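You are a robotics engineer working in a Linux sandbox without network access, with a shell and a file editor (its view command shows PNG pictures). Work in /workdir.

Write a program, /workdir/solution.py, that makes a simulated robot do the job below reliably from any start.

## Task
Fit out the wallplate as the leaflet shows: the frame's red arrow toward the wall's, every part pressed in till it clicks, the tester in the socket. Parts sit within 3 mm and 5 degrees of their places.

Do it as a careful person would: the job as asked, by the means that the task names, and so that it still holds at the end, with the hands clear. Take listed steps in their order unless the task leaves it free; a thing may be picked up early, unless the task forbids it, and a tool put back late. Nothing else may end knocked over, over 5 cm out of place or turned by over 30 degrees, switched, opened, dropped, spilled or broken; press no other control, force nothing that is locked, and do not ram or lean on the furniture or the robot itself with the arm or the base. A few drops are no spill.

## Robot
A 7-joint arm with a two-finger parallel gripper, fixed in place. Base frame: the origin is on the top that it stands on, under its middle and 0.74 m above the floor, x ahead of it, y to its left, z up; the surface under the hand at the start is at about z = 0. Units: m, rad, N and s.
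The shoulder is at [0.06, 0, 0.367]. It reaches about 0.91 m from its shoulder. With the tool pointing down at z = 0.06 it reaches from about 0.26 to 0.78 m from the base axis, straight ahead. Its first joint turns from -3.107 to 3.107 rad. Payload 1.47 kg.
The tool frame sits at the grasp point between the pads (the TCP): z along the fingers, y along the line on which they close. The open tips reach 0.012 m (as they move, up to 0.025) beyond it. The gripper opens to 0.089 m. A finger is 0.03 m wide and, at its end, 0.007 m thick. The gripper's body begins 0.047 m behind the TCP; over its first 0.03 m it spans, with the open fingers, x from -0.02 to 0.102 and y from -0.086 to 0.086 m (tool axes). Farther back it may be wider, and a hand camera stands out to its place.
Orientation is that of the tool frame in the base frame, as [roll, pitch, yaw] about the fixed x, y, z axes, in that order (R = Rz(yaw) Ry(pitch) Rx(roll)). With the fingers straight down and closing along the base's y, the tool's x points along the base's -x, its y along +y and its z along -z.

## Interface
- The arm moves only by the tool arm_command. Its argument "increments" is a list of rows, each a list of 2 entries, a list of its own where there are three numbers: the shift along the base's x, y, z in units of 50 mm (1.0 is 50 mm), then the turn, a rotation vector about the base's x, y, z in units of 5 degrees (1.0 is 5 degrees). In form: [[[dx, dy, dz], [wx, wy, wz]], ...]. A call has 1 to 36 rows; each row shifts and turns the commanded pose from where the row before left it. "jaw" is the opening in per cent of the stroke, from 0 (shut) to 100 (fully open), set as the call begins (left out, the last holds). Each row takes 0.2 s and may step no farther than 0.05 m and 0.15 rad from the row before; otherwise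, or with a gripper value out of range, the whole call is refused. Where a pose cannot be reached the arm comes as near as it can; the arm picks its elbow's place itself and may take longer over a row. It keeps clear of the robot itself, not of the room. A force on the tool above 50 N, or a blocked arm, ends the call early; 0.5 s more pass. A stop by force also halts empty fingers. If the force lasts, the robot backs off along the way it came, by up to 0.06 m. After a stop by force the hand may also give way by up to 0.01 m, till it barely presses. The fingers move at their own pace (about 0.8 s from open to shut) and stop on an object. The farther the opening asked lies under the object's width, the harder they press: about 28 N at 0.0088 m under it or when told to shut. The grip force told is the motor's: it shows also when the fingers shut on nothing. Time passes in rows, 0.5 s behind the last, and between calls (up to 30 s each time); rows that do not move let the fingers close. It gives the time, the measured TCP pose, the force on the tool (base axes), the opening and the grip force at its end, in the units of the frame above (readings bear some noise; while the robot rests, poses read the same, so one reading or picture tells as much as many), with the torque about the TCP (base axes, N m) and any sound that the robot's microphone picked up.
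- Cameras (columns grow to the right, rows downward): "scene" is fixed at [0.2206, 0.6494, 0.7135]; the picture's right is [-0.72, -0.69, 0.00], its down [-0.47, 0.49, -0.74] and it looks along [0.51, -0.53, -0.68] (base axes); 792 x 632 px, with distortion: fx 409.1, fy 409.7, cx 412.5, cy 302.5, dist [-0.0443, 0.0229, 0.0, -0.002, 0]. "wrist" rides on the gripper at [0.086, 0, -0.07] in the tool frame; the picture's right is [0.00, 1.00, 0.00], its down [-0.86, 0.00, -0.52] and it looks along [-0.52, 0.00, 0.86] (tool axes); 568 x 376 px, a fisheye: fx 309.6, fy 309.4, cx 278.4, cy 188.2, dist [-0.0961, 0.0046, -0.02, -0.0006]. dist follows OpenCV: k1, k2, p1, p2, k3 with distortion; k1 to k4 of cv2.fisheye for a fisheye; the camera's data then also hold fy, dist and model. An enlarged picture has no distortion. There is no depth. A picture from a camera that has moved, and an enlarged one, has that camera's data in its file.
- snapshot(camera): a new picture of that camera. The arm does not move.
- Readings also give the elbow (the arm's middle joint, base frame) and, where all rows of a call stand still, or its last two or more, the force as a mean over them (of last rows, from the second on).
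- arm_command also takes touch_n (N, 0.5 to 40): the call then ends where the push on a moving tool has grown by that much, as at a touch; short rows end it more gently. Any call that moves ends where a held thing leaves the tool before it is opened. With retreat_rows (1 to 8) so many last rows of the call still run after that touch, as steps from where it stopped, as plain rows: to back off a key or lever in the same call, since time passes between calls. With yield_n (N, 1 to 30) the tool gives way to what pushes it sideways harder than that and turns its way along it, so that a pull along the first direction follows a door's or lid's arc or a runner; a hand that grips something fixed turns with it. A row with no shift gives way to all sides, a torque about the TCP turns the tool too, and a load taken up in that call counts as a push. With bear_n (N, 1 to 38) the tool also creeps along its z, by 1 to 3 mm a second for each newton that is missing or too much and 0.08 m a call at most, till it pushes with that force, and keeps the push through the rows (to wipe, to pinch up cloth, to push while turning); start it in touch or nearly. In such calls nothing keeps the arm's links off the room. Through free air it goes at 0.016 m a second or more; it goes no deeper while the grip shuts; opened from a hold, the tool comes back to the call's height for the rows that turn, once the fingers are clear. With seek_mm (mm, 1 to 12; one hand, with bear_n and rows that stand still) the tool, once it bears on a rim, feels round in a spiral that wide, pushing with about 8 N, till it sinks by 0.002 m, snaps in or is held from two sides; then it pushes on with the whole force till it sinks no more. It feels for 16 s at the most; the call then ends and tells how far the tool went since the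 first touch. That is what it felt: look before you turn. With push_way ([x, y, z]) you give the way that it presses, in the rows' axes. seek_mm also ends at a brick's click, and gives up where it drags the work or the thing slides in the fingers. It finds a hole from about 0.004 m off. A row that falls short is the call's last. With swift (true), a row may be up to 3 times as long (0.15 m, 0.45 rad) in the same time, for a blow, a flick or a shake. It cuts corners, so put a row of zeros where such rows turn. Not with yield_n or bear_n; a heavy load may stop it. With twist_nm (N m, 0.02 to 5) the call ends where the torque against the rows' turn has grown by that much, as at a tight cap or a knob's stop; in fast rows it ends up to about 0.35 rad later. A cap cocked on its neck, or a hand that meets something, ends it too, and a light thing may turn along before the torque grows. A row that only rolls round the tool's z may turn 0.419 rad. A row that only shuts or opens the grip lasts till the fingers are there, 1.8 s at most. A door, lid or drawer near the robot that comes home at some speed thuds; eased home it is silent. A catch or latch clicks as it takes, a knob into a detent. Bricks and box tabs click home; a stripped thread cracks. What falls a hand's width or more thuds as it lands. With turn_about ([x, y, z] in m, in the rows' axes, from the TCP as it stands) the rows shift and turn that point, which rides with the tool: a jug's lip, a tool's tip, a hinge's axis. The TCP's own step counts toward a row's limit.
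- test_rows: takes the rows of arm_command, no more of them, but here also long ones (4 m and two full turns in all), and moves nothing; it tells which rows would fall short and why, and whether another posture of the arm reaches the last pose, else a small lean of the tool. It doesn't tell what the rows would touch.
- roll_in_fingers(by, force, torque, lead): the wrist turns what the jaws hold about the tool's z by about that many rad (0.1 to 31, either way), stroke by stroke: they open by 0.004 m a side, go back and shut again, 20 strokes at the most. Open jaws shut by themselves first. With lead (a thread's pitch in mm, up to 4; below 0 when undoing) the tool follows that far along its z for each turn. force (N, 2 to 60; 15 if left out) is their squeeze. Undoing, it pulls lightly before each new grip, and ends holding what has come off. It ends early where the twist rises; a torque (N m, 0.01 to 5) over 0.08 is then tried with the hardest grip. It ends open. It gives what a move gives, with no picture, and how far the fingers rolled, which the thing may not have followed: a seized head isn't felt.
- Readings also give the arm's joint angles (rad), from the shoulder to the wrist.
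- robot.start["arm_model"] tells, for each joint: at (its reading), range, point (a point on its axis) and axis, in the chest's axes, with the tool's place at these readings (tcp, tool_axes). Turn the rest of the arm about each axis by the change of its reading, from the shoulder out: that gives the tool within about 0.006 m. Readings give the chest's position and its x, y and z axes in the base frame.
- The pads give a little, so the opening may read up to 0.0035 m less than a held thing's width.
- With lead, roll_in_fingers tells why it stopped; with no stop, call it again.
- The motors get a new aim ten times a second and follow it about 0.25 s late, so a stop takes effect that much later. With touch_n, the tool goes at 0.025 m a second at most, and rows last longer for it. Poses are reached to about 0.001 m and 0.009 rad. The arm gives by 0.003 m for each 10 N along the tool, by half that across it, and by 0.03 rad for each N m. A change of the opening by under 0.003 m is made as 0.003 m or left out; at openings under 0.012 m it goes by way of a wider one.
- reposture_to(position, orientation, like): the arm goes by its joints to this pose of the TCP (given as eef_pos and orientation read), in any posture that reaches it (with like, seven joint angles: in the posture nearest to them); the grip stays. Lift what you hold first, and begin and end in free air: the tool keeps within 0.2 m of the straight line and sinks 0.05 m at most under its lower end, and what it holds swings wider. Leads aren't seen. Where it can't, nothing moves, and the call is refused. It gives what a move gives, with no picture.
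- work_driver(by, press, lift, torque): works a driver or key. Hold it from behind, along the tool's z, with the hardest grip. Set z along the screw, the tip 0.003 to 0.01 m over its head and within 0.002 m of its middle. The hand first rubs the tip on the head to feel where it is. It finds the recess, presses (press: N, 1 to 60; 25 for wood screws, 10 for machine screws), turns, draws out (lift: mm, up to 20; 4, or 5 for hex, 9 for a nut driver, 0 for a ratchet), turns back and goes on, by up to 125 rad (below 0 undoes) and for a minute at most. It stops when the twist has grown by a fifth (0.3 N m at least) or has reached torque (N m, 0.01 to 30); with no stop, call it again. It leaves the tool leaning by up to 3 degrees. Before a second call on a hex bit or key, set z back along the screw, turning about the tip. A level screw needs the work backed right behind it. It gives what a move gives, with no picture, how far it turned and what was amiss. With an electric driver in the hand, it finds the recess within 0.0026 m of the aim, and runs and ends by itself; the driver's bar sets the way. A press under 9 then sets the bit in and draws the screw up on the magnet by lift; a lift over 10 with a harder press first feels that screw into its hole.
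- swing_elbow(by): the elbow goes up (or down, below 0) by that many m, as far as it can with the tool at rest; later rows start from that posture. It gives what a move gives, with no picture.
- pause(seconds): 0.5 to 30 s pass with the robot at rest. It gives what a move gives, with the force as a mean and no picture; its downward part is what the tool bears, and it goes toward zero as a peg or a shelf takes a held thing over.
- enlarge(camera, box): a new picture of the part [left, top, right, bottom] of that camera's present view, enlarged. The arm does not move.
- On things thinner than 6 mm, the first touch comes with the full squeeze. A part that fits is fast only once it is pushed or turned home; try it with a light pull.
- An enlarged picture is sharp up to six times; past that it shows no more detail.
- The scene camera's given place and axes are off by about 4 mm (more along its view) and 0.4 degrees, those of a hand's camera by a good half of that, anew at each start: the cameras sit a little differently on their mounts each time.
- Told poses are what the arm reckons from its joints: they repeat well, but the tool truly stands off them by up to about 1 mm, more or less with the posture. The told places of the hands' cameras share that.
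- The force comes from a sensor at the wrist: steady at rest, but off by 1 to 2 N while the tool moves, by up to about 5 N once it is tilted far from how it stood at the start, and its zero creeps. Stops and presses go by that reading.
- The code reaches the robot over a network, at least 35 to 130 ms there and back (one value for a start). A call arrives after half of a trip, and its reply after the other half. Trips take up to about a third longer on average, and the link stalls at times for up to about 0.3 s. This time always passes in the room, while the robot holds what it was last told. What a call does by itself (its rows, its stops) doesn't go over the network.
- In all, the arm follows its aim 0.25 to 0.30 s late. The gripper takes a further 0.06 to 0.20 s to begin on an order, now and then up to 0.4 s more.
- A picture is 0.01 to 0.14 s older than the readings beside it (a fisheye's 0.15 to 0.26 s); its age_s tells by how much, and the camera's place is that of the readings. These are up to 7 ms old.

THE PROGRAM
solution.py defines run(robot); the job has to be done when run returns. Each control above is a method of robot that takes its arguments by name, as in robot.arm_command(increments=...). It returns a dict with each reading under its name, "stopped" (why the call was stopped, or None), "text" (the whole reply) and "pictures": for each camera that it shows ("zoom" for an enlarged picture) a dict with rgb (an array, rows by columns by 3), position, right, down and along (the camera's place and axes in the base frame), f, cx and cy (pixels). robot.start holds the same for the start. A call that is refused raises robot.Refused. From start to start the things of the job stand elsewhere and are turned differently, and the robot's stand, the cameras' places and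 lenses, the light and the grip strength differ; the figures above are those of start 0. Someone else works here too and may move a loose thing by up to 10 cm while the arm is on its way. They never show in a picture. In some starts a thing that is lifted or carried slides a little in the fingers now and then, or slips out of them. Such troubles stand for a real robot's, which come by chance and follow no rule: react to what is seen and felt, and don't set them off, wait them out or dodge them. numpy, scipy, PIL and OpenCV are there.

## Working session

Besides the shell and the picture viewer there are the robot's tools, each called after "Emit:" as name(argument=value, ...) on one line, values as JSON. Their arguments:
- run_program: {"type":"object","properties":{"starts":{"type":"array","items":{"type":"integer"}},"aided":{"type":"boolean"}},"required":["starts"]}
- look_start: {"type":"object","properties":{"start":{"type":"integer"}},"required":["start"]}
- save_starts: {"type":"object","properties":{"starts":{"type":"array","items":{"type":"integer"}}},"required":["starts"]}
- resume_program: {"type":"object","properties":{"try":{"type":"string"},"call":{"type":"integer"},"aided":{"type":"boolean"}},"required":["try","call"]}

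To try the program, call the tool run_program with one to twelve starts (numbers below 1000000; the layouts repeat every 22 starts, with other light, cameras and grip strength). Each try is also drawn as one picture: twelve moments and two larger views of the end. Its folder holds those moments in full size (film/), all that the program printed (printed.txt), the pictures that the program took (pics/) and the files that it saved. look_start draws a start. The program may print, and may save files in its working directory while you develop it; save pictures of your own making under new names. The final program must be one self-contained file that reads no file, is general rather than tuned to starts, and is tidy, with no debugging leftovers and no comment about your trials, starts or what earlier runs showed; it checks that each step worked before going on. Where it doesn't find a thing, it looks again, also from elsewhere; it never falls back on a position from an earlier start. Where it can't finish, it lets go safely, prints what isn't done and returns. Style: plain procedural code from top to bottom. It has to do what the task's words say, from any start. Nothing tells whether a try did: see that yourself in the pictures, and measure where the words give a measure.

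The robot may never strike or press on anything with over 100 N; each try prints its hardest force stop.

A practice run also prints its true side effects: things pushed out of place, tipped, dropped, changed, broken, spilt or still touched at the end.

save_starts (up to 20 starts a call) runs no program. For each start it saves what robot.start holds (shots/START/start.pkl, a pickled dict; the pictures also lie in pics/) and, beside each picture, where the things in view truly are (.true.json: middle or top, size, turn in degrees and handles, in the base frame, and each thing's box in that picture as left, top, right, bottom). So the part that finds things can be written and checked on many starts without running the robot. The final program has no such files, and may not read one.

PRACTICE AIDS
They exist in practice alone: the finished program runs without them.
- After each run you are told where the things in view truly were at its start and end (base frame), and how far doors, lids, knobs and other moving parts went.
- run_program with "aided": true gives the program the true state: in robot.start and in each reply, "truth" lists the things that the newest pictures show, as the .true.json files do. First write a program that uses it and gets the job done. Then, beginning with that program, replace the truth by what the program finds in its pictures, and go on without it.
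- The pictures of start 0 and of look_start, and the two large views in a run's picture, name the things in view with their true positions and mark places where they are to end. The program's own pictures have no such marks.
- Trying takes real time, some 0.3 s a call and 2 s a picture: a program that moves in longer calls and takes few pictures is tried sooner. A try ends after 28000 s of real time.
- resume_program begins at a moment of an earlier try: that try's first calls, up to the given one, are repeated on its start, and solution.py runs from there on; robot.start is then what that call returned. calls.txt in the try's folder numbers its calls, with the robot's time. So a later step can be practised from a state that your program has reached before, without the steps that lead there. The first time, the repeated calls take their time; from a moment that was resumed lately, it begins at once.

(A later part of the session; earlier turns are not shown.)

```bash
cd /workdir && wc -l s*_*.py && cat s6_job.py
```

```text
  239 s1_shapes.py
  337 s2_vision.py
  155 s3_room.py
  232 s4_arm.py
  260 s5_plan.py
  536 s6_job.py
 1759 total


# ---------------------------------------------------------------- finding things

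LIKELY = 0.25
BOX_FLOOR = 4


def go_to_best(tools, costs, margin=15):
    """Travels to the cheapest of these tool poses that can be reached, and tells whether there was one."""
    clear = hand_clear(tools, arm.gap, margin)
    if not clear.any():
        return False
    tools = tools[clear]
    joints, strains = postures(tools[:, None], [arm.joints] * len(tools))
    costs = np.array(costs)[clear] + strains
    for best in np.argsort(costs)[:3]:
        if np.isfinite(costs[best]) and find_way(joints[best]):
            travel(tools[best], joints[best])
            return True
    return False


def overlook(azimuth, radius, height):
    """A wide picture from high up: straight down, or back toward the robot when close to it. None if out of reach."""
    eye = moved(shift(x=60) @ turn(z=azimuth), np.array([(radius, 0, height)]))[0]
    if room.wall is not None:
        eye -= room.wall[:3, 1] * max(0, (eye - room.wall[:3, 3]) @ room.wall[:3, 1] - 170)
    tools = [shift(*eye) @ turn(z=azimuth + aside) @ turn(y=-31 * (radius > 400)) @ turn(x=180) @ shift(*-CAMERA[:3, 3])
             for aside in (0, 20, -20)]
    if not go_to_best(np.array(tools), (0, 1, 1)):
        return None
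    return snapshot()


def look_at(centre, half, earlier=(), slant=15, side=UP):
    """An enlarged picture round a point, at about a slant from a side and unlike the earlier ones; or None."""
    outward = shift(*centre) @ turn(z=heading(centre - 60 * X))
    tools = np.array([outward @ turn(x=aside, y=-lean) @ turn(z=roll) @ turn(x=180) @ shift(-25, 0, -90 - 0.6 * half)
                      for lean in (-20, 0, 20, 40, 55) for aside in (-25, 0, 25) for roll in range(0, 360, 45)])
    cameras = tools @ CAMERA
    costs = ((np.degrees(np.arccos(unit(cameras[:, :3, 3] - centre) @ unit(side))) - slant) / 15) ** 2
    for pic in earlier:
        costs += 5 * np.exp(-(np.linalg.norm(turned(inverse(pic.told) @ cameras), axis=1) / 60) ** 2)
    return close_up(centre, half) if go_to_best(tools, costs) else None


def views_round(centre, half):
    """Enlarged pictures of the space round a point, from all round; none if there is no place to look from."""
    pics = []
    while len(pics) < 4 and (pic := look_at(centre, half, pics, slant=20)):
        pics.append(pic)
    return pics if len(pics) == 4 else []


def wall_places(pic):
    """The places at which a wide picture shows yellow, with white round it and the top round that."""
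    balance_white(pic)
    prepare(pic)
    fits, seen = shown(pic, pic.fits, GRID + 35 * UP)
    shares = [cv2.GaussianBlur(fits[..., PAINT[paint]] * seen, (0, 0), size / CELL)
              for paint, size in (("yellow", 25), ("white", 60), ("top", 120))]
    return peaks_of(np.prod(shares, axis=0) * (RADIUS < 800), 80, 0.015)[:2]


def spot_wall():
    """The wall's rough pose, and a picture of it from high up that is close enough to tell it from the leaflet's."""
    ahead = heading(arm.tool[:3, 3] - 60 * X)
    for aside in (0, 40, -40, 80, -80, 20, -20):
        for place in wall_places(pic) if (pic := overlook(ahead + aside, 480, 500)) else []:
            if overlook(heading(place - 60 * X), 480, 500):
                pics = [close_up(place + WALL_HEIGHT * UP, 170)]
                T, quality = recognise(pics, "wall", guesses_at("wall", place, rests("wall")), 40, [])
                T, margin = right_way_round(pics, "wall", T, [])
                log("spot", place, round(quality, 2), round(margin))  # DEV
                if quality > 0.15 and margin > 50:
                    return T, pics
    raise RuntimeError("the wall is nowhere to be seen")


def find_wall():
    """Finds the wall, and fits its pose and the camera's mount to close views from all round."""
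    room.wall, pics = spot_wall()
    assume_clutter()
    pics += views_round(room.wall[:3, 3], 130)
    T, outline = refine(pics, SHAPES["wall"], room.wall, [], (5, 5, 0.03, 0.05, 0.05, 5),
                        (20, 14, 10, 7, 5, 3, 2, 1.2, 0.8), calibrate=True)
    room.wall = right_way_round(pics, "wall", T, [])[0]
    log("wall", room.wall[:3, 3].round(1), turned(room.wall).round(2), round(outline, 2), eyes.fix[:3, 3].round(1), turned(eyes.fix).round(2))  # DEV
    if outline < 0.33 or len(pics) < 4:
        raise RuntimeError("the wall could not be measured")


def survey():
    """Maps the top round the wall."""
    ahead = heading(room.wall[:3, 3] - 60 * X)
    open_to(STROKE)
    pics = [overlook(ahead + aside, radius, 420) for aside, radius in
            ((-45, 370), (0, 370), (45, 370), (40, 480), (22, 620), (0, 550), (-25, 550), (-40, 480))]
    log("  survey", [pic is not None for pic in pics].count(True))  # DEV
    map_room([pic for pic in pics if pic is not None])


def forget(kind, T, pic):
    """Clears a part off the map, with whatever the picture shows to be bare top round it."""
    near = np.linalg.norm(GRID[..., :2] - middle_of(SHAPES[kind], T)[:2], axis=-1) < SHAPES[kind].radius + 35
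    prepare(pic)
    hidden = np.zeros_like(near)
    hidden[near] = cast(SHAPES[kind], T, eye_of(pic), unit(GRID[near] - eye_of(pic)))[1] >= 0
    gone = grown(hidden | (footprint(SHAPES[kind], T) > 0), 5) > 0
    gone[near] |= bare_at([pic], GRID[near])
    room.clutter[gone] = 0
    room.paints[gone] = np.eye(len(PAINTS))[PAINT["top"]]
    redraw()


def checked(pics, kind, T, quality):
    """A recognised pose and how sure it is: not at all if another module fits better."""
    rivals = MODULES if kind in MODULES else [kind]
    best = max(rivals, key=lambda rival: sum(judge(pic, SHAPES[rival], T, known_things())[0] for pic in pics))
    log("  identify", kind, best, round(quality, 2), T[:3, 3].round(1), turned(T).round(0), len(pics))  # DEV
    return T, quality * (best == kind)


def sure(kind, T, quality, views):
    """Whether a recognition will do. The knob has many lookalikes down on the top, and the large parts have none."""
    if kind == "knob":
        return quality > (0.55 if T[2, 3] > WALL_HEIGHT - 3 else 0.72 if views == 1 else 0.62)
    return quality > (0.62 if views == 1 else 0.35 if kind in LARGE else 0.43)


def identify(pics, kind, guesses, scope):
    return checked(pics, kind, *recognise(pics, kind, guesses, scope, known_things()))


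def keyed(kind, T, pics):
    """Turns a part's pose the right way round, where that matters, with more pictures till it is plain."""
    if kind not in ("frame", "tester", "knob") and (kind != "red" or T[2, 2] < 0.9):
        return T
    ends = T[:3, 2] * (1, 1, 0)
    for side in (UP - ends, UP + ends, UP - ends, None):
        T, margin = right_way_round(pics, kind, T, known_things())
        log("  margin", round(margin))  # DEV
        if margin > 22 or side is None:
            return T
        if pic := look_at(T[:3, 3], SHAPES[kind].radius + 30, pics, 10, side):
            pics = pics + [pic]
            T = refine(pics, SHAPES[kind], T, known_things(), (2, 2, 0.1, 0.2, 0.2, 2), (2, 1, 0.6))[0]


def examine(kind, places):
    """Looks for a part that rests on the top at each place, from elsewhere too if in doubt. Gives its pose, or None."""
    for place in places:
        pics = []
        while len(pics) < 3 and (pic := look_at(place + 12 * UP, SHAPES[kind].radius + 30, pics)):
            pics.append(pic)
            T, quality = identify(pics, kind, guesses_at(kind, place, rests(kind)), 20)
            if sure(kind, T, quality, len(pics)):
                forget(kind, T, pic)
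                return keyed(kind, T, pics)
            if quality < LIKELY and (len(pics) > 1 or not arm.whim):
                break
    return None


def search_round(kind, centre, scope):
    """Looks from all round for a part that may have fallen anyhow near a point. Gives its pose, or None.

    A large part that lies squarely on the wall changes few of its paints, so it is tried at the point itself too.
    """
    body = SHAPES[kind]
    if pics := views_round(centre, body.radius + scope):
        for place in [*strange_places(pics, body, centre, scope, known_things())] + [centre] * (kind in LARGE):
            T, quality = checked(pics, kind, *recognise_loose(pics, kind, place, known_things()))
            if sure(kind, T, quality, len(pics)):
                forget(kind, T, pics[0])
                return keyed(kind, T, pics)
    return None


def knob_on_white():
    """Looks for the knob on the wall's white face, where only its shading shows. Gives its pose, or None."""
    x, y = on_wall_axes()
    face, rims = (abs(x) < 100) & (abs(y) < 85), np.zeros(RADIUS.shape, np.float32)
    points = GRID[face] + (room.heights[face, None] + 8) * UP
    rims[face] = sum(rim_seen(pic, points, 11) for pic in views_round(room.wall[:3, 3], 125)) / 4
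    log("  rims", [(p[:2].tolist(), round(float(under(rims, p)), 2)) for p in peaks_of(rims, 15, 0.5)[:4]])  # DEV
    for place in peaks_of(rims, 15, 0.7)[:3]:
        place[2] = under(room.heights, place)
        pics = views_round(place + 8 * UP, 40)
        fits = [refine(pics, SHAPES["knob"], T, known_things(), (5, 5, 2, 3, 3, 10), (4, 3, 2, 1.5, 1, 0.6))
                for T in guesses_at("knob", place, rests("knob"))]
        T, outline = max(fits, key=lambda item: item[1])
        log("  faint", round(outline, 2), T[:3, 3].round(1), turned(T).round())  # DEV
        if outline > 0.6:
            return keyed("knob", T, pics)
    return None


def find(kind, count):
    """Looks for a part where it was last seen, if it has been, and then at so many likely places."""
    places = room.last_seen + likely_places(kind, rests(kind), count)
    if (T := examine(kind, places)) is not None:
        return T
    for place in places[:4]:
        if (T := search_round(kind, place + 20 * UP, 35)) is not None:
            return T
    raise RuntimeError(f"the {kind} part was not found")


def find_in_box():
    """The kind and pose of a part that lies in the wall's box, or None."""
    if not (pics := views_round(room.wall[:3, 3], 70)):
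        raise RuntimeError("there is no place from which to look into the wall's box")
    found = [(*identify(pics, kind, guesses_at(kind, (*place[:2], BOX_FLOOR), [way]), 15), kind)
             for kind in (*MODULES, "tester", "knob")
             for place in strange_places(pics, SHAPES[kind], room.wall[:3, 3] - 20 * UP, 48, known_things())[:1]
             for way in rests(kind)]
    T, quality, kind = max(found, key=lambda item: item[1], default=(None, 0, None))
    return (kind, T) if quality > LIKELY else None


# ---------------------------------------------------------------- handling

DOWN = [0, 0, -1]


def last_look(kind, T):
    """A part's pose as it shows from the hand's place: by its edges, which glare spares, or else by its paints."""
    body = SHAPES[kind]
    pics = [close_up(middle_of(body, T), body.radius + 20)]
    seen, quality = refine(pics, body, T, known_things(), (3, 3, 0.03, 0.1, 0.1, 3), (3, 2, 1.5, 1, 0.6))
    log("  last", round(quality, 2), (seen - T)[:3, 3].round(1))  # DEV
    if quality < 0.6:
        seen, quality = max((seen, quality - 0.2), identify(pics, kind, [T], 10), key=lambda item: item[1])
    if quality < 0.33:
        raise RuntimeError(f"the {kind} part is no longer where it was")
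    return pose(T[:3, :3], seen[:3, 3]) if kind == "knob" and abs(T[2, 2]) > 0.99 else seen


def seen_in_hand(held):
    """The held part's pose in the tool frame as a new picture shows it, and the share of its outline that agrees."""
    body, T = SHAPES[held.kind], arm.tool @ held.seen
    pic = close_up(middle_of(body, T), body.radius + 15)
    T, outline = refine([pic], body, T, known_things(), (3, 0.5, 1.5, 0.5, 5, 1), (4, 2.5, 1.5, 1, 0.6),
                        arm.tool[:3, :3])
    return inverse(arm.tool) @ T, outline


def release(gap):
    """Opens the fingers and draws them back, slowly at first."""
    arm.held = None
    open_to(gap)
    clear = backed(arm.tool, BACK_OFF)
    follow([backed(arm.tool, distance) for distance in (1, 2, 4, 6, 9, 14)])
    slide(clear)


def pick(kind, T, grasp):
    """Takes a part after a last look at it, notes how it sits between the fingers, and lifts it."""
    width = grasp.pinch.width
    open_to(grasp.gap)
    travel(backed(grasp.tool, BACK_OFF), grasp.joints)
    T = last_look(kind, T)
    tool = T @ grasp.grip
    slide(tool, step=5, touch_n=4)
    if distance_from(tool) > 3:
        release(grasp.gap)
        raise RuntimeError(f"the fingers met something on their way to the {kind} part")
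    stand_still(6, jaw=0)
    if not (15 if grasp.pinch.rough else max(width - 4, 1.5)) < arm.gap < width + 2:
        release(grasp.gap)
        raise RuntimeError(f"the fingers did not close on the {kind} part as they should")
    place = inverse(arm.tool) @ T
    place[1, 3] = inverse(grasp.grip)[1, 3]
    held = SimpleNamespace(kind=kind, width=arm.gap, grasp=grasp, lay=T, pose=place, seen=place)
    held.seen, held.outline = seen_in_hand(held)
    log("  picked", round(arm.gap, 1), "of", round(width, 1), (arm.tool - tool)[:3, 3].round(1), "bias", (held.seen - held.pose)[:3, 3].round(1), turned(held.seen @ inverse(held.pose)).round(1), round(held.outline, 2))  # DEV
    arm.held = held
    slide(raised(arm.tool, LIFT))


def check_hold():
    """Follows a small shift of the part between the fingers. Tells whether it still sits well enough."""
    held = arm.held
    seen, outline = seen_in_hand(held)
    now = seen @ inverse(held.seen) @ held.pose
    drift = np.linalg.norm((inverse(now) - held.grasp.grip)[:3, 3])
    log("  hold", round(outline, 2), (now - held.pose)[:3, 3].round(1), turned(now @ inverse(held.pose)).round(1))  # DEV
    if outline < 0.5 * held.outline or drift > 5 or np.linalg.norm(turned(now @ held.grasp.grip)) > 8:
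        return False
    held.pose, held.seen = now, seen
    return True


def set_down(move):
    """Lowers the held part at the move's goal till it touches, and lets go."""
    travel(move.run[0], move.joints)
    if not move.grasp.pinch.rough:
        check_hold()
    tool = move.goal @ inverse(arm.held.pose)
    slide(raised(tool, 40))
    slide(raised(tool, -8), step=2, touch_n=2)
    log("  set", (arm.tool - tool)[:3, 3].round(1))  # DEV
    release(move.gap)


def push_home(forces):
    """Pushes down harder and harder till there is a click, and eases off. Tells whether there was one."""
    snaps = arm.snaps
    for force in forces:
        if arm.snaps == snaps:
            stand_still(10, bear_n=force, push_way=DOWN)
            log("  push", force, (inverse(room.wall) @ arm.tool)[:3, 3].round(1), arm.snaps - snaps)  # DEV
    stand_still(8, bear_n=2, push_way=DOWN)
    return arm.snaps > snaps


def insert(move, seat):
    """Feels the held part into its seat, pushes it as far as is good for it, and lets go."""
    travel(move.run[0], move.joints)
    for _ in range(2):
        if not check_hold():
            raise RuntimeError(f"the {seat.kind} part has slid in the fingers")
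        tool = move.goal @ inverse(arm.held.pose)
        off = lambda: (inverse(room.wall)[:3, :3] @ (arm.tool - tool)[:3, 3]).round(1)  # DEV
        slide(raised(tool, seat.entry + 8))
        hook("hover", seat)  # DEV
        slide(raised(tool, seat.short), step=2, touch_n=3)
        log("  touch", off())  # DEV
        for _ in range(2):
            if arm.tool[2, 3] - tool[2, 3] > seat.rim:
                stand_still(5, bear_n=5, seek_mm=3, push_way=DOWN)
                log("  seek", off())  # DEV
        if arm.tool[2, 3] - tool[2, 3] < seat.rim and np.hypot(*(arm.tool - tool)[:2, 3]) < 5:
            if not seat.forces or push_home(seat.forces) or arm.tool[2, 3] - tool[2, 3] < seat.rim - 1:
                log("  eased", off())  # DEV
                return release(arm.held.width + seat.play)
        slide(raised(arm.tool, seat.entry + 15))
    raise RuntimeError(f"the {seat.kind} part would not go into its seat")


def press(seat):
    """Presses a part that lies in its seat home with the fingertips. If it sticks, they rub it round a little."""
    place, line, gap = seat.press
    open_to(gap)
    tools = np.array([backed(room.wall @ seat.pose @ facing(-Z, sign * line, place), tip_reach(gap) + 35)
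                      for sign in both(1)])
    if not go_to_best(tools, (0, 0), margin=2.5):
        raise RuntimeError(f"the {seat.kind} part is out of the fingertips' reach")
    level = arm.tool[2, 3] - 35
    slide(raised(arm.tool, -37), step=2, touch_n=3)
    log("  down", round(arm.tool[2, 3] - level, 1))  # DEV
    if arm.tool[2, 3] - level < seat.rim and not push_home([20]):
        spiral = [shift(*turn(z=60 * k)[:3, 0] * min(1 + k / 6, 3, 24 - k)) @ arm.tool for k in range(25)]
        follow(spiral, bear_n=4, push_way=DOWN)
        push_home([20, 30, 38])
    release(gap)


def drag(move):
    """Sets the shut fingertips on a part and draws it along."""
    above, first, last = move.run
    open_to(0)
    travel(above, move.joints)
    slide(raised(first, 8), step=5, touch_n=4)
    slide(raised(first, -4), step=1, touch_n=3)
    log("  down", (arm.tool - first)[:3, 3].round(1))  # DEV
    if distance_from(first) < 8:
        slide(last @ inverse(first) @ arm.tool, step=1.5, bear_n=5, push_way=DOWN)
        log("  dragged", (arm.tool - last)[:3, 3].round(1))  # DEV
    slide(backed(raised(arm.tool, 8), BACK_OFF))


def free_hand():
    """Lifts the hand, and puts what it holds down at a free spot, lying as it did."""
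    slide(raised(arm.tool, np.clip(200 - arm.tool[2, 3], 0, LIFT)))
    if held := arm.held:
        moves = resting_moves(held.kind, [held.grasp], grounded(SHAPES[held.kind], held.lay), arm.tool[:3, 3])
        if not moves:
            raise RuntimeError(f"there is no place to put the {held.kind} part down")
        set_down(moves[0])


def finish():
    """Ends with the hand empty and clear. As a last resort, what it holds is lowered and let go on the spot."""
    try:
        free_hand()
    except (RuntimeError, arm.robot.Refused):
        if arm.held:
            arm.held = None
            slide(raised(arm.tool, -arm.tool[2, 3]), touch_n=2)
            release(arm.gap + 10)


# ---------------------------------------------------------------- the job

def seat_for(kind, place, entry, rim, press, turns=(0, 180), short=-1, forces=(20, 30), play=9):
    """Where a part ends on the wall, the turns that it may have there, and how it goes in.

    Heights are over that place: the part may first touch at entry, is in its seat below rim, and is lowered
    to short. It is pushed with the forces and let go with some play between the fingers. Press is the place
    for the fingertips on it, the line on which they close, and their opening.
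    """
    return SimpleNamespace(kind=kind, pose=shift(*place), entry=entry, rim=rim, press=press, turns=turns, short=short,
                           forces=forces, play=play)


def slot_for(kind, column, row):
    return seat_for(kind, (25 * column, 24.4 * row, 2.5), 31, 6, ((0, 5, 8.5), X, 26),
                    turns=(0,) if kind == "red" else (0, 180), play=9 if column < 0 else 3.5)


STEPS = [
    seat_for("frame", (0, 0, 2.5), 10, 5, ((0, 0, 0), Y, 80), turns=(0,)),
    slot_for("black", -1, -1), slot_for("yellow", -1, 0), slot_for("white", -1, 1),
    slot_for("red", 1, -1), slot_for("white", 1, 0), slot_for("blue", 1, 1),
    seat_for("cover", (0, 0, 11), 20, 14, ((0, 0, 0), Y, 85), short=10.5, forces=()),
    seat_for("tester", (25, -24.4, 3), 28, 17.2, ((0, 0, 45), X, 12), turns=(0,), forces=(8,)),
    seat_for("knob", (25, 24.4, 12), 10, 5, ((0, 0, 15), Y, 0), turns=range(0, 360, 45)),
]


def in_seat(seat, T):
    """Whether a part at pose T lies in its seat, though perhaps not yet home."""
    off = inverse(room.wall @ seat.pose) @ T
    angles = [np.linalg.norm(turned(off @ turn(z=angle))) for angle in seat.turns]
    upright = off[2, 2] > 0.98 if seat.kind == "knob" else min(angles) < 10
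    return upright and np.hypot(*off[:2, 3]) < 3 and off[2, 3] < seat.rim


def bring(seat, T):
    """Takes a part from pose T into its seat with as many regrips as it needs. A cramped one is drawn out first."""
    kind = seat.kind
    for count in range(7):
        room.last_seen = [middle_of(SHAPES[kind], T) * (1, 1, 0)]
        move = next_move(kind, T, seat)
        log("  cost", move and round(move.cost, 1))  # DEV
        if move is None or (move.cost > CRAMPED and count < 2):
            move = drag_move(kind, T, open_places(kind, T)) or move
        if move is None:
            raise RuntimeError(f"there is no way to take the {kind} part")
        log("  move", move.fits, round(move.cost, 1), "lean", round(lean_of(move.grasp.tool if move.grasp else move.run[0])), round(lean_of(move.run[1])), "gap", move.grasp and round(move.grasp.gap, 1), move.goal[:3, 3].round())  # DEV
        if move.grasp is None:
            drag(move)
        else:
            pick(kind, T, move.grasp)
            if move.fits:
                return insert(move, seat)
            set_down(move)
        way = np.linspace(middle_of(SHAPES[kind], move.goal) * (1, 1, 0), room.last_seen[0], 4)
        T = examine(kind, way[:1] if move.grasp else way)
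        if T is None:
            raise RuntimeError(f"the {kind} part is not where it was left")
    raise RuntimeError(f"the {kind} part could not be turned to fit")


def clear_box():
    """Takes out whatever lies in the wall's box, first drawing it to the middle if it lies too near a side."""
    for _ in range(5):
        if not (found := find_in_box()):
            return
        kind, T = found
        move = next_move(kind, T, next(seat for seat in STEPS if seat.kind == kind), aside=True)
        log("  box", kind, move and round(move.cost, 1), (inverse(room.wall) @ T @ shift(*SHAPES[kind].middle))[:3, 3].round(1))  # DEV
        if (move is None or move.cost > CRAMPED) and (way := drag_move(kind, T, [room.wall[:3, 3]])):
            drag(way)
        elif move:
            pick(kind, T, move.grasp)
            set_down(move)
            survey()
    raise RuntimeError("the wall's box could not be cleared")


def all_home():
    """Whether the clicks that were heard, less those undone, account for one part more than is fitted."""
    return arm.snaps - arm.pops > len(room.fitted)


def fit(seat):
    """Fits a part, starting afresh after each trouble. An earlier part that springs out is pressed home again."""
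    snaps, pops, room.last_seen = arm.snaps, arm.pops, []
    for attempt in range(10):
        arm.whim = np.clip(attempt - 1, 0, 3) / 2
        try:
            T = None
            if attempt:
                free_hand()
                survey()
                T = search_round(seat.kind, room.wall[:3, 3] + 20 * UP, 110)
                if T is None and seat.kind == "knob":
                    T = knob_on_white()
            if T is not None and in_seat(seat, T):
                press(seat)
            if T is None and seat is STEPS[0]:
                clear_box()
            if arm.snaps == snaps:
                bring(seat, find(seat.kind, 6 + 2 * attempt) if T is None else T)
            for other in STEPS[len(room.fitted)::-1]:
                if not all_home() and (other is seat or arm.pops > pops):
                    press(other)
        except (RuntimeError, arm.robot.Refused) as trouble:
            print(f"Trouble with the {seat.kind} part: {trouble}.")
        if all_home():
            room.fitted.append((SHAPES[seat.kind], room.wall @ seat.pose))
            return redraw()
    raise RuntimeError(f"the {seat.kind} part did not click home")


def get_bearings():
    """Finds the wall and maps the top round it, starting afresh after a trouble."""
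    for attempt in range(3):
        room.wall, eyes.fix, arm.whim = None, np.eye(4), attempt / 2
        assume_clutter()
        try:
            slide(raised(arm.tool, max(0, 340 - arm.tool[2, 3])))
            find_wall()
            return survey()
        except (RuntimeError, arm.robot.Refused) as trouble:
            print(f"Trouble with the wall: {trouble}.")
    raise RuntimeError("the wall was not found")


def run(robot):
    arm.robot = robot
    read_model(robot.start)
    note(robot.start)
    try:
        get_bearings()
        for seat in STEPS:
            checkpoint(seat)  # DEV
            fit(seat)
        print("The wallplate is fitted out.")
    except (RuntimeError, robot.Refused) as trouble:
        print(f"Stopped: {trouble}. Not fitted:", ", ".join(seat.kind for seat in STEPS[len(room.fitted):]))
    finish()
```

```bash
cd /workdir && cat s4_arm.py
```

```text
# ---------------------------------------------------------------- the arm

STROKE = 88.8
STILL = [[0, 0, 0], [0, 0, 0]]
DICE = np.random.default_rng(0)

# Whim is how much chance enters the choice of views and grasps, so that one that failed is not taken for ever.
arm = SimpleNamespace(robot=None, model=None, lens=None, tool=None, joints=None, gap=None, held=None,
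                      snaps=0, pops=0, whim=0)


def read_model(start):
    """Takes in the arm's joints and the hand camera's lens."""
    model, chest = start["arm_model"], np.array(start["chest position"])
    points, axes = 1000 * (model["point"] + chest), unit(model["axis"])
    twists = np.zeros((7, 4, 4))
    twists[:, :3, :3], twists[:, :3, 3] = np.cross(np.eye(3), axes[:, None]), np.cross(points, axes)
    tool = facing(model["tool_axes"][2], model["tool_axes"][1], 1000 * (model["tcp"] + chest))
    arm.model = SimpleNamespace(at=np.array(model["at"]), limits=np.array(model["range"]).T, points=points,
                                axes=axes, twists=twists, tool=tool)
    arm.lens = picture(start["pictures"]["wrist"], STROKE)


def links(joints):
    """The tool's pose, and a point on each joint's axis with its direction, for an array of postures."""
    model = arm.model
    angles = (joints - model.at)[..., None, None]
    frames = np.eye(4) + np.sin(angles) * model.twists + (1 - np.cos(angles)) * (model.twists @ model.twists)
    for j in range(1, 7):
        frames[:, j] = frames[:, j - 1] @ frames[:, j]
    points, axes = (np.einsum("njab,jb->nja", frames[..., :3, :3], v) for v in (model.points, model.axes))
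    return frames[:, 6] @ model.tool, points + frames[..., :3, 3], axes


def solve(tools, joints, rounds):
    """Postures near the given ones that reach tool poses, and whether each does."""
    for _ in range(rounds):
        at, points, axes = links(joints)
        spin = np.cross(at[:, :3, :3], tools[:, :3, :3], axis=1).sum(2) / 2
        sine = np.linalg.norm(spin, axis=1) + 1e-9
        angle = np.arctan2(sine, ((at[:, :3, :3] * tools[:, :3, :3]).sum((1, 2)) - 1) / 2)
        miss = np.c_[(tools - at)[:, :3, 3] / 300, spin * (angle / sine)[:, None]]
        slopes = np.concatenate([np.cross(axes, at[:, None, :3, 3] - points) / 300, axes], 2)
        step = (slopes @ np.linalg.solve(slopes.swapaxes(1, 2) @ slopes + 2e-3 * np.eye(6), miss[..., None]))[..., 0]
        step /= np.maximum(1, abs(step).max(1, keepdims=True) / 0.4)
        joints = np.clip(joints + step, arm.model.limits[0] + 0.15, arm.model.limits[1] - 0.15)
    return joints, np.linalg.norm(miss, axis=1) < 0.003


@lru_cache(maxsize=None)
def hand_points(gap):
    """Points on the fingers with their links, and points on the gripper's body and camera."""
    hand = hand_shape(gap)
    points = np.vstack([hand.corners, hand.marks, CAMERA_BODY.corners, CAMERA_BODY.marks])
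    points = points[np.unique(np.round(points / 5), axis=0, return_index=True)[1]].astype(np.float32)
    return points[points[:, 2] > -35], points[points[:, 2] <= -35]


def above_map(points, margin):
    """Whether all the points of each set lie over the height map, by a margin."""
    return (points[..., 2] > under(layer(margin), points)).all(-1)


def hand_clear(tools, gap, margin):
    """Whether the hand keeps a margin from everything at each pose; its body keeps a wider one."""
    fingers, body = (moved(tools.astype(np.float32), points) for points in hand_points(round(gap)))
    return above_map(fingers, margin) & above_map(body, margin + 5) & (body[..., 2].min(-1) > 10)


def distance_to(points, start, end):
    """The least distance of each set of points from a stretch of line."""
    run, offsets = (end - start)[:, None], points - start[:, None]
    share = np.clip((offsets * run).sum(-1) / (run * run).sum(-1), 0, 1)
    return np.linalg.norm(offsets - share[..., None] * run, axis=-1).min(-1)


def arm_clear(joints):
    """Whether forearm and wrist keep off the room, and the hand off the arm, in each posture."""
    tools, points, axes = links(joints)
    shoulder, elbow, wrist = points[:, 1], points[:, 3], points[:, 5]
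    forearm = wrist - 300 * axes[:, 4]
    cuff = moved(tools, np.array([(0, 0, -200.0), (0, 0, -250)]))
    bones = np.concatenate([np.linspace(wrist, forearm, 7, axis=1), elbow[:, None], cuff], 1)
    hand = moved(tools, np.vstack([CAMERA_BODY.corners[::2], hand_shape(60).corners[::7]]))
    return (above_map(bones, 60) & (bones[..., 2].min(1) > 70)
            & (distance_to(hand, wrist, forearm) > 55) & (distance_to(hand, shoulder, elbow) > 90))


def postures(runs, starts, sloth=0.15):
    """For each run of tool poses, the best posture at its first from which the arm can follow it, and a cost.

    Sloth is the cost of each radian from the run's start posture. The cost is infinite where there is no posture.
    """
    seeds = np.array([(0, 0.2, 0, 1.6, roll, 1.2, twist) for roll in (0, -1.4, 1.4) for twist in (0, -2, 2)])
    joints = np.tile(seeds, (len(runs), 1))
    runs, starts = (np.repeat(values, len(seeds), axis=0) for values in (runs, starts))
    joints[:, 0] = np.arctan2(runs[:, 0, 1, 3], runs[:, 0, 0, 3] - 60)
    joints, good = solve(runs[:, 0], joints, 35)
    costs = sloth * abs(joints - starts).max(1) + abs(joints) @ [0, 0, 0.3, 0, 0.15, 0, 0.05]
    costs += np.where(good, arm.whim * DICE.uniform(-1, 1, len(costs) // len(seeds)).repeat(len(seeds)), np.inf)
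    index = np.flatnonzero(good)
    for k in range(runs.shape[1]):
        later, good = solve(runs[index, k], joints[index], 10)
        swing = abs(later - joints[index]).max(1, initial=0)
        costs[index] += np.where(good & arm_clear(later) & (swing < 0.9), swing ** 2, np.inf)
        costs[index] += 2 * np.maximum(0, 0.35 - abs(later[:, 5]))
    best = costs.reshape(-1, len(seeds)).argmin(1) + np.arange(0, len(costs), len(seeds))
    return joints[best], costs[best]


def through(stops, step):
    """Postures a step apart at most that lead through the given ones, without the first."""
    return np.vstack([np.linspace(a, b, int(abs(b - a).max() / step) + 2)[1:] for a, b in zip(stops, stops[1:])])


def straightened(first, last):
    """Postures that lead from one to another with the fingers near a straight line."""
    joints = np.vstack([first, through([first, last], 0.6)])
    tools = links(joints)[0]
    tools[:, :3, 3] = np.linspace(tools[0, :3, 3], tools[-1, :3, 3], len(tools))
    return list(solve(tools, joints, 15)[0])


def way_clear(joints, margin):
    """Whether the arm, and what it holds, keep a margin along these postures. It may begin in a cramped one."""
    tools = links(joints)[0]
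    points = np.vstack(hand_points(round(arm.gap)))
    if arm.held:
        points = np.vstack([points, moved(arm.held.pose, SHAPES[arm.held.kind].marks[::3])])
    points, easy = moved(tools, points), arm_clear(joints)
    return above_map(points, margin).all() and points[..., 2].min() > margin and easy[easy.argmax():].all()


def find_way(goal):
    """Postures that lead from the present one to a goal, as low as leaves room; None if there is no way."""
    ends = np.array([arm.joints, goal])
    lifts = (0, 50, 120, 220, 330)
    lifted = [solve(shift(z=lift) @ links(ends)[0], ends, 20)[0] for lift in lifts]
    pairs = sorted(itertools.product(range(len(lifts)), repeat=2), key=lambda pair: sum(pair) + max(pair))
    for margin, (a, b) in itertools.product((30, 15, 5), pairs):
        first, last = lifted[a][0], lifted[b][1]
        for stops in [straightened(first, last), [first, last]] if arm.held else [[first, last]]:
            if way_clear(through(stops, 0.04), margin) and way_clear(through([last, goal], 0.04), 2.5):
                return [arm.joints] * (a > 0) + stops + [goal] * (b > 0)
    return None


def note(reading):
    """Takes in the arm's readings, and raises if what it held has gone."""
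    arm.tool = pose(Rotation.from_euler("xyz", reading["orientation"]).as_matrix(), 1000 * np.array(reading["eef_pos"]))
    arm.joints, arm.gap = np.array(reading["joint angles"]), 1000 * reading["grip_width"]
    heard = str(reading.get("heard"))
    arm.snaps, arm.pops = arm.snaps + heard.count("snap"), arm.pops + heard.count("pop")
    if arm.held and arm.gap < max(arm.held.width - 12, 1.5):
        kind, arm.held = arm.held.kind, None
        raise RuntimeError(f"the {kind} part slipped out of the fingers")
    return reading


def follow(tools, **options):
    """Moves the tool through poses, a row for each."""
    rows = [[((b - a)[:3, 3] / 50).tolist(), (turned(b @ inverse(a)) / 5).tolist()]
            for a, b in zip([arm.tool, *tools], tools)]
    return note(arm.robot.arm_command(increments=rows, **options))


def slide(tool, step=20, **options):
    """Moves the tool straight to a pose, in rows of at most a step."""
    run, spin = (tool - arm.tool)[:3, 3], turned(tool @ inverse(arm.tool))
    count = min(36, 1 + int(max(np.linalg.norm(run) / step, np.linalg.norm(spin) / 5)))
    return follow([pose((turn(*spin * share) @ arm.tool)[:3, :3], arm.tool[:3, 3] + run * share)
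                   for share in np.arange(1, count + 1) / count], **options)


def stand_still(rows, **options):
    return note(arm.robot.arm_command(increments=[STILL] * rows, **options))


def open_to(gap):
    stand_still(5, jaw=min(100, 100 * gap / STROKE))


def distance_from(tool):
    """How far the tool is from a pose, counting a degree as a millimetre."""
    return np.linalg.norm([*(tool - arm.tool)[:3, 3], *turned(tool @ inverse(arm.tool))])


def swing_to(tool, joints):
    """Takes the arm to a nearby posture by its joints or, where that is refused, by rows along the same way."""
    angles = Rotation.from_matrix(tool[:3, :3]).as_euler("xyz")
    try:
        reading = note(arm.robot.reposture_to(position=(tool[:3, 3] / 1000).tolist(), orientation=angles.tolist(),
                                              like=joints.tolist()))
    except arm.robot.Refused:
        reading = follow([*links(np.linspace(arm.joints, joints, 31)[1:])[0], tool])
    if reading["stopped"] and distance_from(tool) > 15:
        raise RuntimeError("the arm was stopped on its way")


def travel(tool, goal):
    """Takes the arm to a tool pose in a posture, round whatever is in the way. Plans anew if the arm strays."""
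    for _ in range(4):
        stops = find_way(goal)
        if stops is None:
            raise RuntimeError("there is no clear way for the arm")
        steps = through(stops, 0.8)
        for joints, target in zip(steps, [*links(steps)[0][:-1], tool]):
            swing_to(target, joints)
            if abs(arm.joints - joints).max() > 0.5:
                log("  strayed", (arm.joints - joints).round(1))  # DEV
                break
        if distance_from(tool) < 8:
            return
    raise RuntimeError("the arm fell short of its aim")


def snapshot():
    note(arm.robot.pause(seconds=0.5))
    return picture(arm.robot.snapshot(camera="wrist")["pictures"]["wrist"], arm.gap)


def close_up(centre, half):
    """An enlarged picture of the space round a point."""
    note(arm.robot.pause(seconds=0.5))
    arm.lens.told = arm.tool @ CAMERA
    size = np.array(arm.lens.rgb.shape[1::-1])
    span = half * arm.lens.focus[0] / np.linalg.norm(centre - eye_of(arm.lens))
    at = np.clip(pixels(arm.lens, centre[None])[0][0], 0, size)
    box = [int(v) for corner in (at - span, at + span) for v in np.clip(corner, 0, size)]
    return picture(arm.robot.enlarge(camera="wrist", box=box)["pictures"]["zoom"], arm.gap)
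```

```bash
cd /workdir && cat s5_plan.py
```

```text
# ---------------------------------------------------------------- choosing grasps and moves

LEANS = (0, 15, -15, 30, -30, 45, -45, 55, -55)
BACK_OFF, LIFT = 70, 60
ROOMY, CRAMPED = 5, 6
X, Y, Z = np.eye(3)


def pinch(point, axis, width, depth, cost=0.0, play=16, fitting=0, leans=LEANS, rough=False):
    """A place to grip a part. The tips go a depth past the point, with some play between the open jaws.

    Fitting is the most that the tool may lean from the part's axis when this grip puts it in its seat.
    A rough grip may turn the part as it closes, and serves only to get it out of an awkward place.
    """
    return SimpleNamespace(point=np.array(point, float), axis=np.array(axis), width=width, depth=depth, cost=cost,
                           play=play, fitting=fitting, leans=leans, rough=rough)


def rough_pinches(kind, T):
    """Grips across a small part at pose T, from all round."""
    body, found = SHAPES[kind], []
    for angle in range(0, 180, 15) if kind not in LARGE else []:
        axis = turn(z=heading(T[:3, 0]) + angle)[:3, 0] @ T[:3, :3]
        spans = (body.corners - body.middle) @ axis
        point = body.middle + axis * (spans.max() + spans.min()) / 2
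        for aside in (0, 9, -9) if kind == "tester" and angle == 0 else (0,):
            found += [pinch(point + aside * Z, axis, np.ptp(spans), depth, rough=True,
                            cost=2 + (depth < 0) + 8 * (1 - abs(axis).max())) for depth in (5, -1)]
    return found


def module_pinches(kind):
    front = SHAPES[kind].corners[:, 2].max()
    return [*(pinch((0, y, 6), X, 42, 3, fitting=2, leans=(0,)) for y in both(5)), pinch((0, 0, 0.75), X, 46.9, 5),
            pinch((0, 0, (front - 22) / 2), Z, front + 22, 6, cost=1), pinch((0, 0, 4), Y, 23.6, 5, cost=1)]


PINCHES = {
    "frame": [pinch((x, 0, -4), Y, 27.6, 5, play=9, fitting=31, leans=LEANS[:7]) for x in both(25)]
    + [pinch((x, y, -2.5), Y, 21, 6, cost=2, play=9, leans=LEANS[:7]) for x in both(25) for y in both(45.5)]
    + [pinch((0, y, 4), X, 8.2, 8.4, cost=1.5, leans=LEANS[5:]) for y in (-24.4, 0, 24.4)],
    "cover": [pinch((0, 0, -3), X, 6.2, 5.5, fitting=2), pinch((0, 0, -3), X, 6.2, 0.5, cost=3)]
    + [pinch((x, y, -3), Y, 24.9, 4, cost=2) for x in both(25) for y in both(49.5)],
    "tester": [pinch((0, 0, 32), X, 38, 8, fitting=47), pinch((0, 0, 32), Y, 22, 8, cost=0.3, fitting=47)],
    "knob": [pinch((0, 0, 9), turn(z=angle)[:3, 0], 20, 5, fitting=16) for angle in range(0, 180, 30)]
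    + [pinch((0, 0, 7.5), X, 20, 1, cost=0.3, leans=LEANS[3:])]
    + [pinch((x, y, 9), unit((-y, x, 0)), 20, 5, cost=1.5, leans=LEANS[:5]) for x, y in circle(8, sides=24)],
    **{kind: module_pinches(kind) for kind in MODULES},
}


def raised(T, height):
    return shift(z=height) @ T


def backed(T, distance):
    return T @ shift(z=-distance)


def lean_of(tool):
    return np.degrees(np.arccos(np.clip(-tool[2, 2], -1, 1)))


def fingers_fit(kind, grip, width):
    """Whether the hand keeps out of a part that it grips at a width."""
    hand = hand_shape(round(width + 2))
    depths = moved(inverse(grip), SHAPES[kind].marks) @ hand.faces[:, :3].T + hand.faces[:, 3]
    return np.maximum.reduceat(depths, hand.starts[:-1], axis=1).min() > -0.3


def grasps(kind, T, pinches):
    """The grasps by these pinches of a part at pose T, with the fingers kept off what it lies on."""
    floor = moved(T, SHAPES[kind].corners)[:, 2].min()
    found = []
    for place in pinches:
        axis = T[:3, :3] @ place.axis
        if abs(axis[2]) > 0.55 or (place.leans == (0,) and T[2, 2] < 0.99):
            continue
        down = unit(axis * axis[2] - UP)
        side = np.cross(axis, down)
        for lean, cant, sign in itertools.product(np.radians(place.leans), (0, 9, -9)[:1 + 2 * place.rough], both(1)):
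            along, across = np.cos(lean) * down + np.sin(lean) * side, np.cos(lean) * side - np.sin(lean) * down
            tips = moved(T, place.point[None])[0] + place.depth * along + 10 * np.sin(lean) * across
            tips[2] = max(tips[2], floor + 2.5 + 14.5 * abs(np.sin(lean)) + 0.6 * abs(cant))
            tool = backed(facing(along, sign * axis, tips) @ turn(x=cant), tip_reach(place.width))
            found.append(SimpleNamespace(pinch=place, tool=tool, grip=inverse(T) @ tool,
                                         cost=place.cost + abs(cant) / 15 + 8 * axis[2] ** 2))
    return [grasp for grasp in found if grasp.pinch.rough or fingers_fit(kind, grasp.grip, grasp.pinch.width)]


def room_for(tool, width, most_play):
    """The opening with which the hand can come to a pose and leave it, and a cost for a tight fit; or None."""
    tools = np.array([backed(tool, distance) for distance in (0, 15, 40, BACK_OFF)])
    for play, margin, cost in ((16, 10, 0), (16, 5, 0.3), (10, 2.5, 1), (7, 0, 3)):
        gap = width + min(play, most_play)
        if hand_clear(tools, gap, margin).all():
            return gap, cost + (lean_of(tool) / 50) ** 2
    return None


def within_reach(moves, sloth):
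    """Of moves along a run of tool poses, the cheapest that the arm can make, each with its first posture."""
    moves = sorted(moves, key=lambda move: move.cost)
    for first in range(0, len(moves), 80):
        batch = moves[first:first + 80]
        runs, starts = np.array([move.run for move in batch]), [move.start for move in batch]
        for move, joints, strain in zip(batch, *postures(runs, starts, sloth)):
            move.joints, move.cost = joints, move.cost + strain
        if possible := [move for move in batch if np.isfinite(move.cost)]:
            return sorted(possible, key=lambda move: move.cost)
    return []


def reachable_grasps(kind, T, pinches):
    """The grasps for which there is room and a posture, each with its opening, cheapest first."""
    roomy = []
    for grasp in grasps(kind, T, pinches):
        if space := room_for(grasp.tool, grasp.pinch.width, grasp.pinch.play):
            grasp.gap, grasp.cost, grasp.start = space[0], grasp.cost + space[1], arm.joints
            grasp.run = backed(grasp.tool, BACK_OFF), grasp.tool, raised(grasp.tool, LIFT)
            roomy.append(grasp)
    return within_reach(roomy, 0.1)


def fitting_move(options, seat):
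    """The best way to put a part into its seat with one of these grasps, or None.

    The fingers are wider than a module, so they may stand out only toward the slot that is still empty.
    """
    moves = []
    for grasp, angle in itertools.product(options, seat.turns):
        if turn(z=angle)[1, :3] @ grasp.pinch.point < -1:
            continue
        goal = room.wall @ seat.pose @ turn(z=angle)
        tool = goal @ grasp.grip
        run = raised(tool, seat.entry + 25), tool, backed(tool, BACK_OFF)
        if lean_of(tool) < grasp.pinch.fitting and hand_clear(np.array(run[::2]), grasp.gap, 5).all():
            moves.append(SimpleNamespace(grasp=grasp, goal=goal, run=run, start=grasp.joints, fits=True,
                                         cost=grasp.cost + (lean_of(tool) / 35) ** 2))
    return next(iter(within_reach(moves, 0.3)), None)


def spot_costs(kind):
    """How poor a place each cell is for a part, which wants room, easy reach and no edge near; and the room there."""
    space, inland = (cv2.distanceTransform(np.uint8(cells), cv2.DIST_L2, 5) * CELL
                     for cells in (room.table & (room.heights == 0), room.table))
    space -= SHAPES[kind].radius
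    return (np.maximum(0, 70 - space) / 25 + np.maximum(0, abs(RADIUS - 490) - 80) / 40
            + np.maximum(0, 200 - inland) / 80), space


def free_spots(kind, near):
    """A few good places on the top for a part, with their costs."""
    costs, space = spot_costs(kind)
    costs += np.where(space < 10, np.inf, np.linalg.norm(GRID[..., :2] - near[:2], axis=-1) / 400)
    spots = []
    while len(spots) < 4 and np.isfinite(costs.min()):
        spots.append((GRID.reshape(-1, 3)[costs.argmin()].astype(float), costs.min()))
        costs[np.linalg.norm(GRID - spots[-1][0], axis=-1) < 70] = np.inf
    return spots


def resting_moves(kind, options, rest, near):
    """The ways to set a part down at a free spot, lying in a given way, with one of these grasps.

    Where the fingers would reach the top first, the part is let go from a few millimetres up.
    """
    moves = []
    for grasp, lying in itertools.product(options, (rest, rest @ HALF_TURN)[:1 + (abs(rest[2, 2]) < 0.99)]):
        tool = lying @ grasp.grip
        fall = max(0, 1 - moved(tool, hand_shape(round(grasp.pinch.width)).corners)[:, 2].min())
        if lean_of(tool) < 60 and abs(tool[2, 1]) < 0.6 and fall < 9:
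            moves.append((grasp.cost + fall / 3 + 8 * tool[2, 1] ** 2, grasp, raised(lying, fall)))
    moves, roomy = sorted(moves, key=lambda move: move[0])[:6], []
    spots = free_spots(kind, near)
    for (spot, cost), (price, grasp, lying), angle in itertools.product(spots, moves, range(0, 360, 30)):
        goal = shift(*spot) @ turn(z=angle) @ lying
        tool = goal @ grasp.grip
        if space := room_for(tool, grasp.pinch.width, grasp.pinch.play):
            roomy.append(SimpleNamespace(grasp=grasp, goal=goal, gap=space[0], start=grasp.joints, fits=False,
                                         run=(raised(tool, LIFT), tool, backed(tool, BACK_OFF)),
                                         cost=price + cost + space[1]))
    return within_reach(roomy, 0.3)


def way_of_lying(kind, T):
    return np.argmax([abs(rest[2, :2]) @ abs(T[2, :2]) + rest[2, 2] * T[2, 2] for rest in rests(kind)])


def forward_move(kind, T, options, seat):
    """A move into the seat, or else to a handier way of lying; None if these grasps allow neither."""
    if move := fitting_move(options, seat):
        return move
    for rest in rests(kind)[:way_of_lying(kind, T)]:
        if moves := resting_moves(kind, options, rest, T[:3, 3]):
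            return moves[0]
    return None


def next_move(kind, T, seat, aside=False):
    """A roomy move forward, or else one that sets the part aside at a place from which there is such a move."""
    options = reachable_grasps(kind, T, PINCHES[kind])
    forward = None if aside else forward_move(kind, T, options, seat)
    if forward and forward.cost < ROOMY:
        return forward
    if not options or options[0].cost > 3.5:
        options = sorted(options + reachable_grasps(kind, T, rough_pinches(kind, T)), key=lambda grasp: grasp.cost)
    tried = []
    for move in resting_moves(kind, options, rests(kind)[way_of_lying(kind, T)], T[:3, 3]):
        if forward and move.cost > forward.cost - 1.5:
            break
        if len(tried) < 24 and not any(np.allclose(move.goal, goal) for goal in tried):
            tried.append(move.goal)
            later = forward_move(kind, move.goal, reachable_grasps(kind, move.goal, PINCHES[kind]), seat)
            if later and later.cost < ROOMY:
                return move
    return forward or next(iter(resting_moves(kind, options, grounded(SHAPES[kind], T), T[:3, 3])), None)


def open_places(kind, T):
    """The clearly better places to which a part that lies on the top can slide freely, the best first."""
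    costs, found = spot_costs(kind)[0], []
    middle, points = middle_of(SHAPES[kind], T), moved(T, SHAPES[kind].marks)
    for angle in range(0, 360, 15) if points[:, 2].min() < 3 else []:
        ways = np.arange(0, 91, 5)[:, None] * turn(z=angle)[:3, 0]
        hits = (under(layer(2.5), points + ways[:, None]) > points[:, 2] + 3).sum(1)
        free = ways[np.cumprod(np.diff(hits, prepend=hits[0]) <= 0) > 0]
        found += [(under(costs, middle) - under(costs, middle + way) - np.linalg.norm(way) / 100, middle + way)
                  for way in free[6::3]]
    return [place for gain, place in ranked(found)[:12] if gain > 0.5]


def touches(kind, T):
    """The tool poses that have room to set the shut fingertips on top of a part, each with a cost."""
    corners = moved(T, SHAPES[kind].corners)
    top, found = corners[corners[:, 2] > corners[:, 2].max() - 1.5], []
    for angle, lean, roll, share in itertools.product(range(0, 360, 20), (0, 15, 30, 42), range(0, 360, 90), (0, 0.6)):
        aside = turn(z=angle)[:3, 0]
        point = top.mean(0) + aside * share * ((top - top.mean(0)) @ aside).max()
        axes = turn(z=angle) @ turn(y=180 + lean) @ turn(z=roll)
        tips = moved(axes, hand_shape(0).corners)
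        tool = shift(*point - tips[tips[:, 2] < tips[:, 2].min() + 0.1].mean(0)) @ axes
        if space := room_for(tool, 0, 0):
            found.append((tool, space[1] + share))
    return found


def drag_move(kind, T, places):
    """The best way to draw a part under the shut fingertips to the first of some places that allows it, or None."""
    starts = touches(kind, T)
    for place in places:
        way = shift(*(place - middle_of(SHAPES[kind], T))[:2])
        moves = [SimpleNamespace(grasp=None, goal=way @ T, start=arm.joints, fits=False, cost=cost,
                                 run=(backed(raised(tool, 8), BACK_OFF), tool, way @ tool))
                 for tool, cost in starts if hand_clear(np.linspace(tool, way @ tool, 6), 0, 0).all()]
        if moves := within_reach(moves, 0.1):
            return moves[0]
    return None
```

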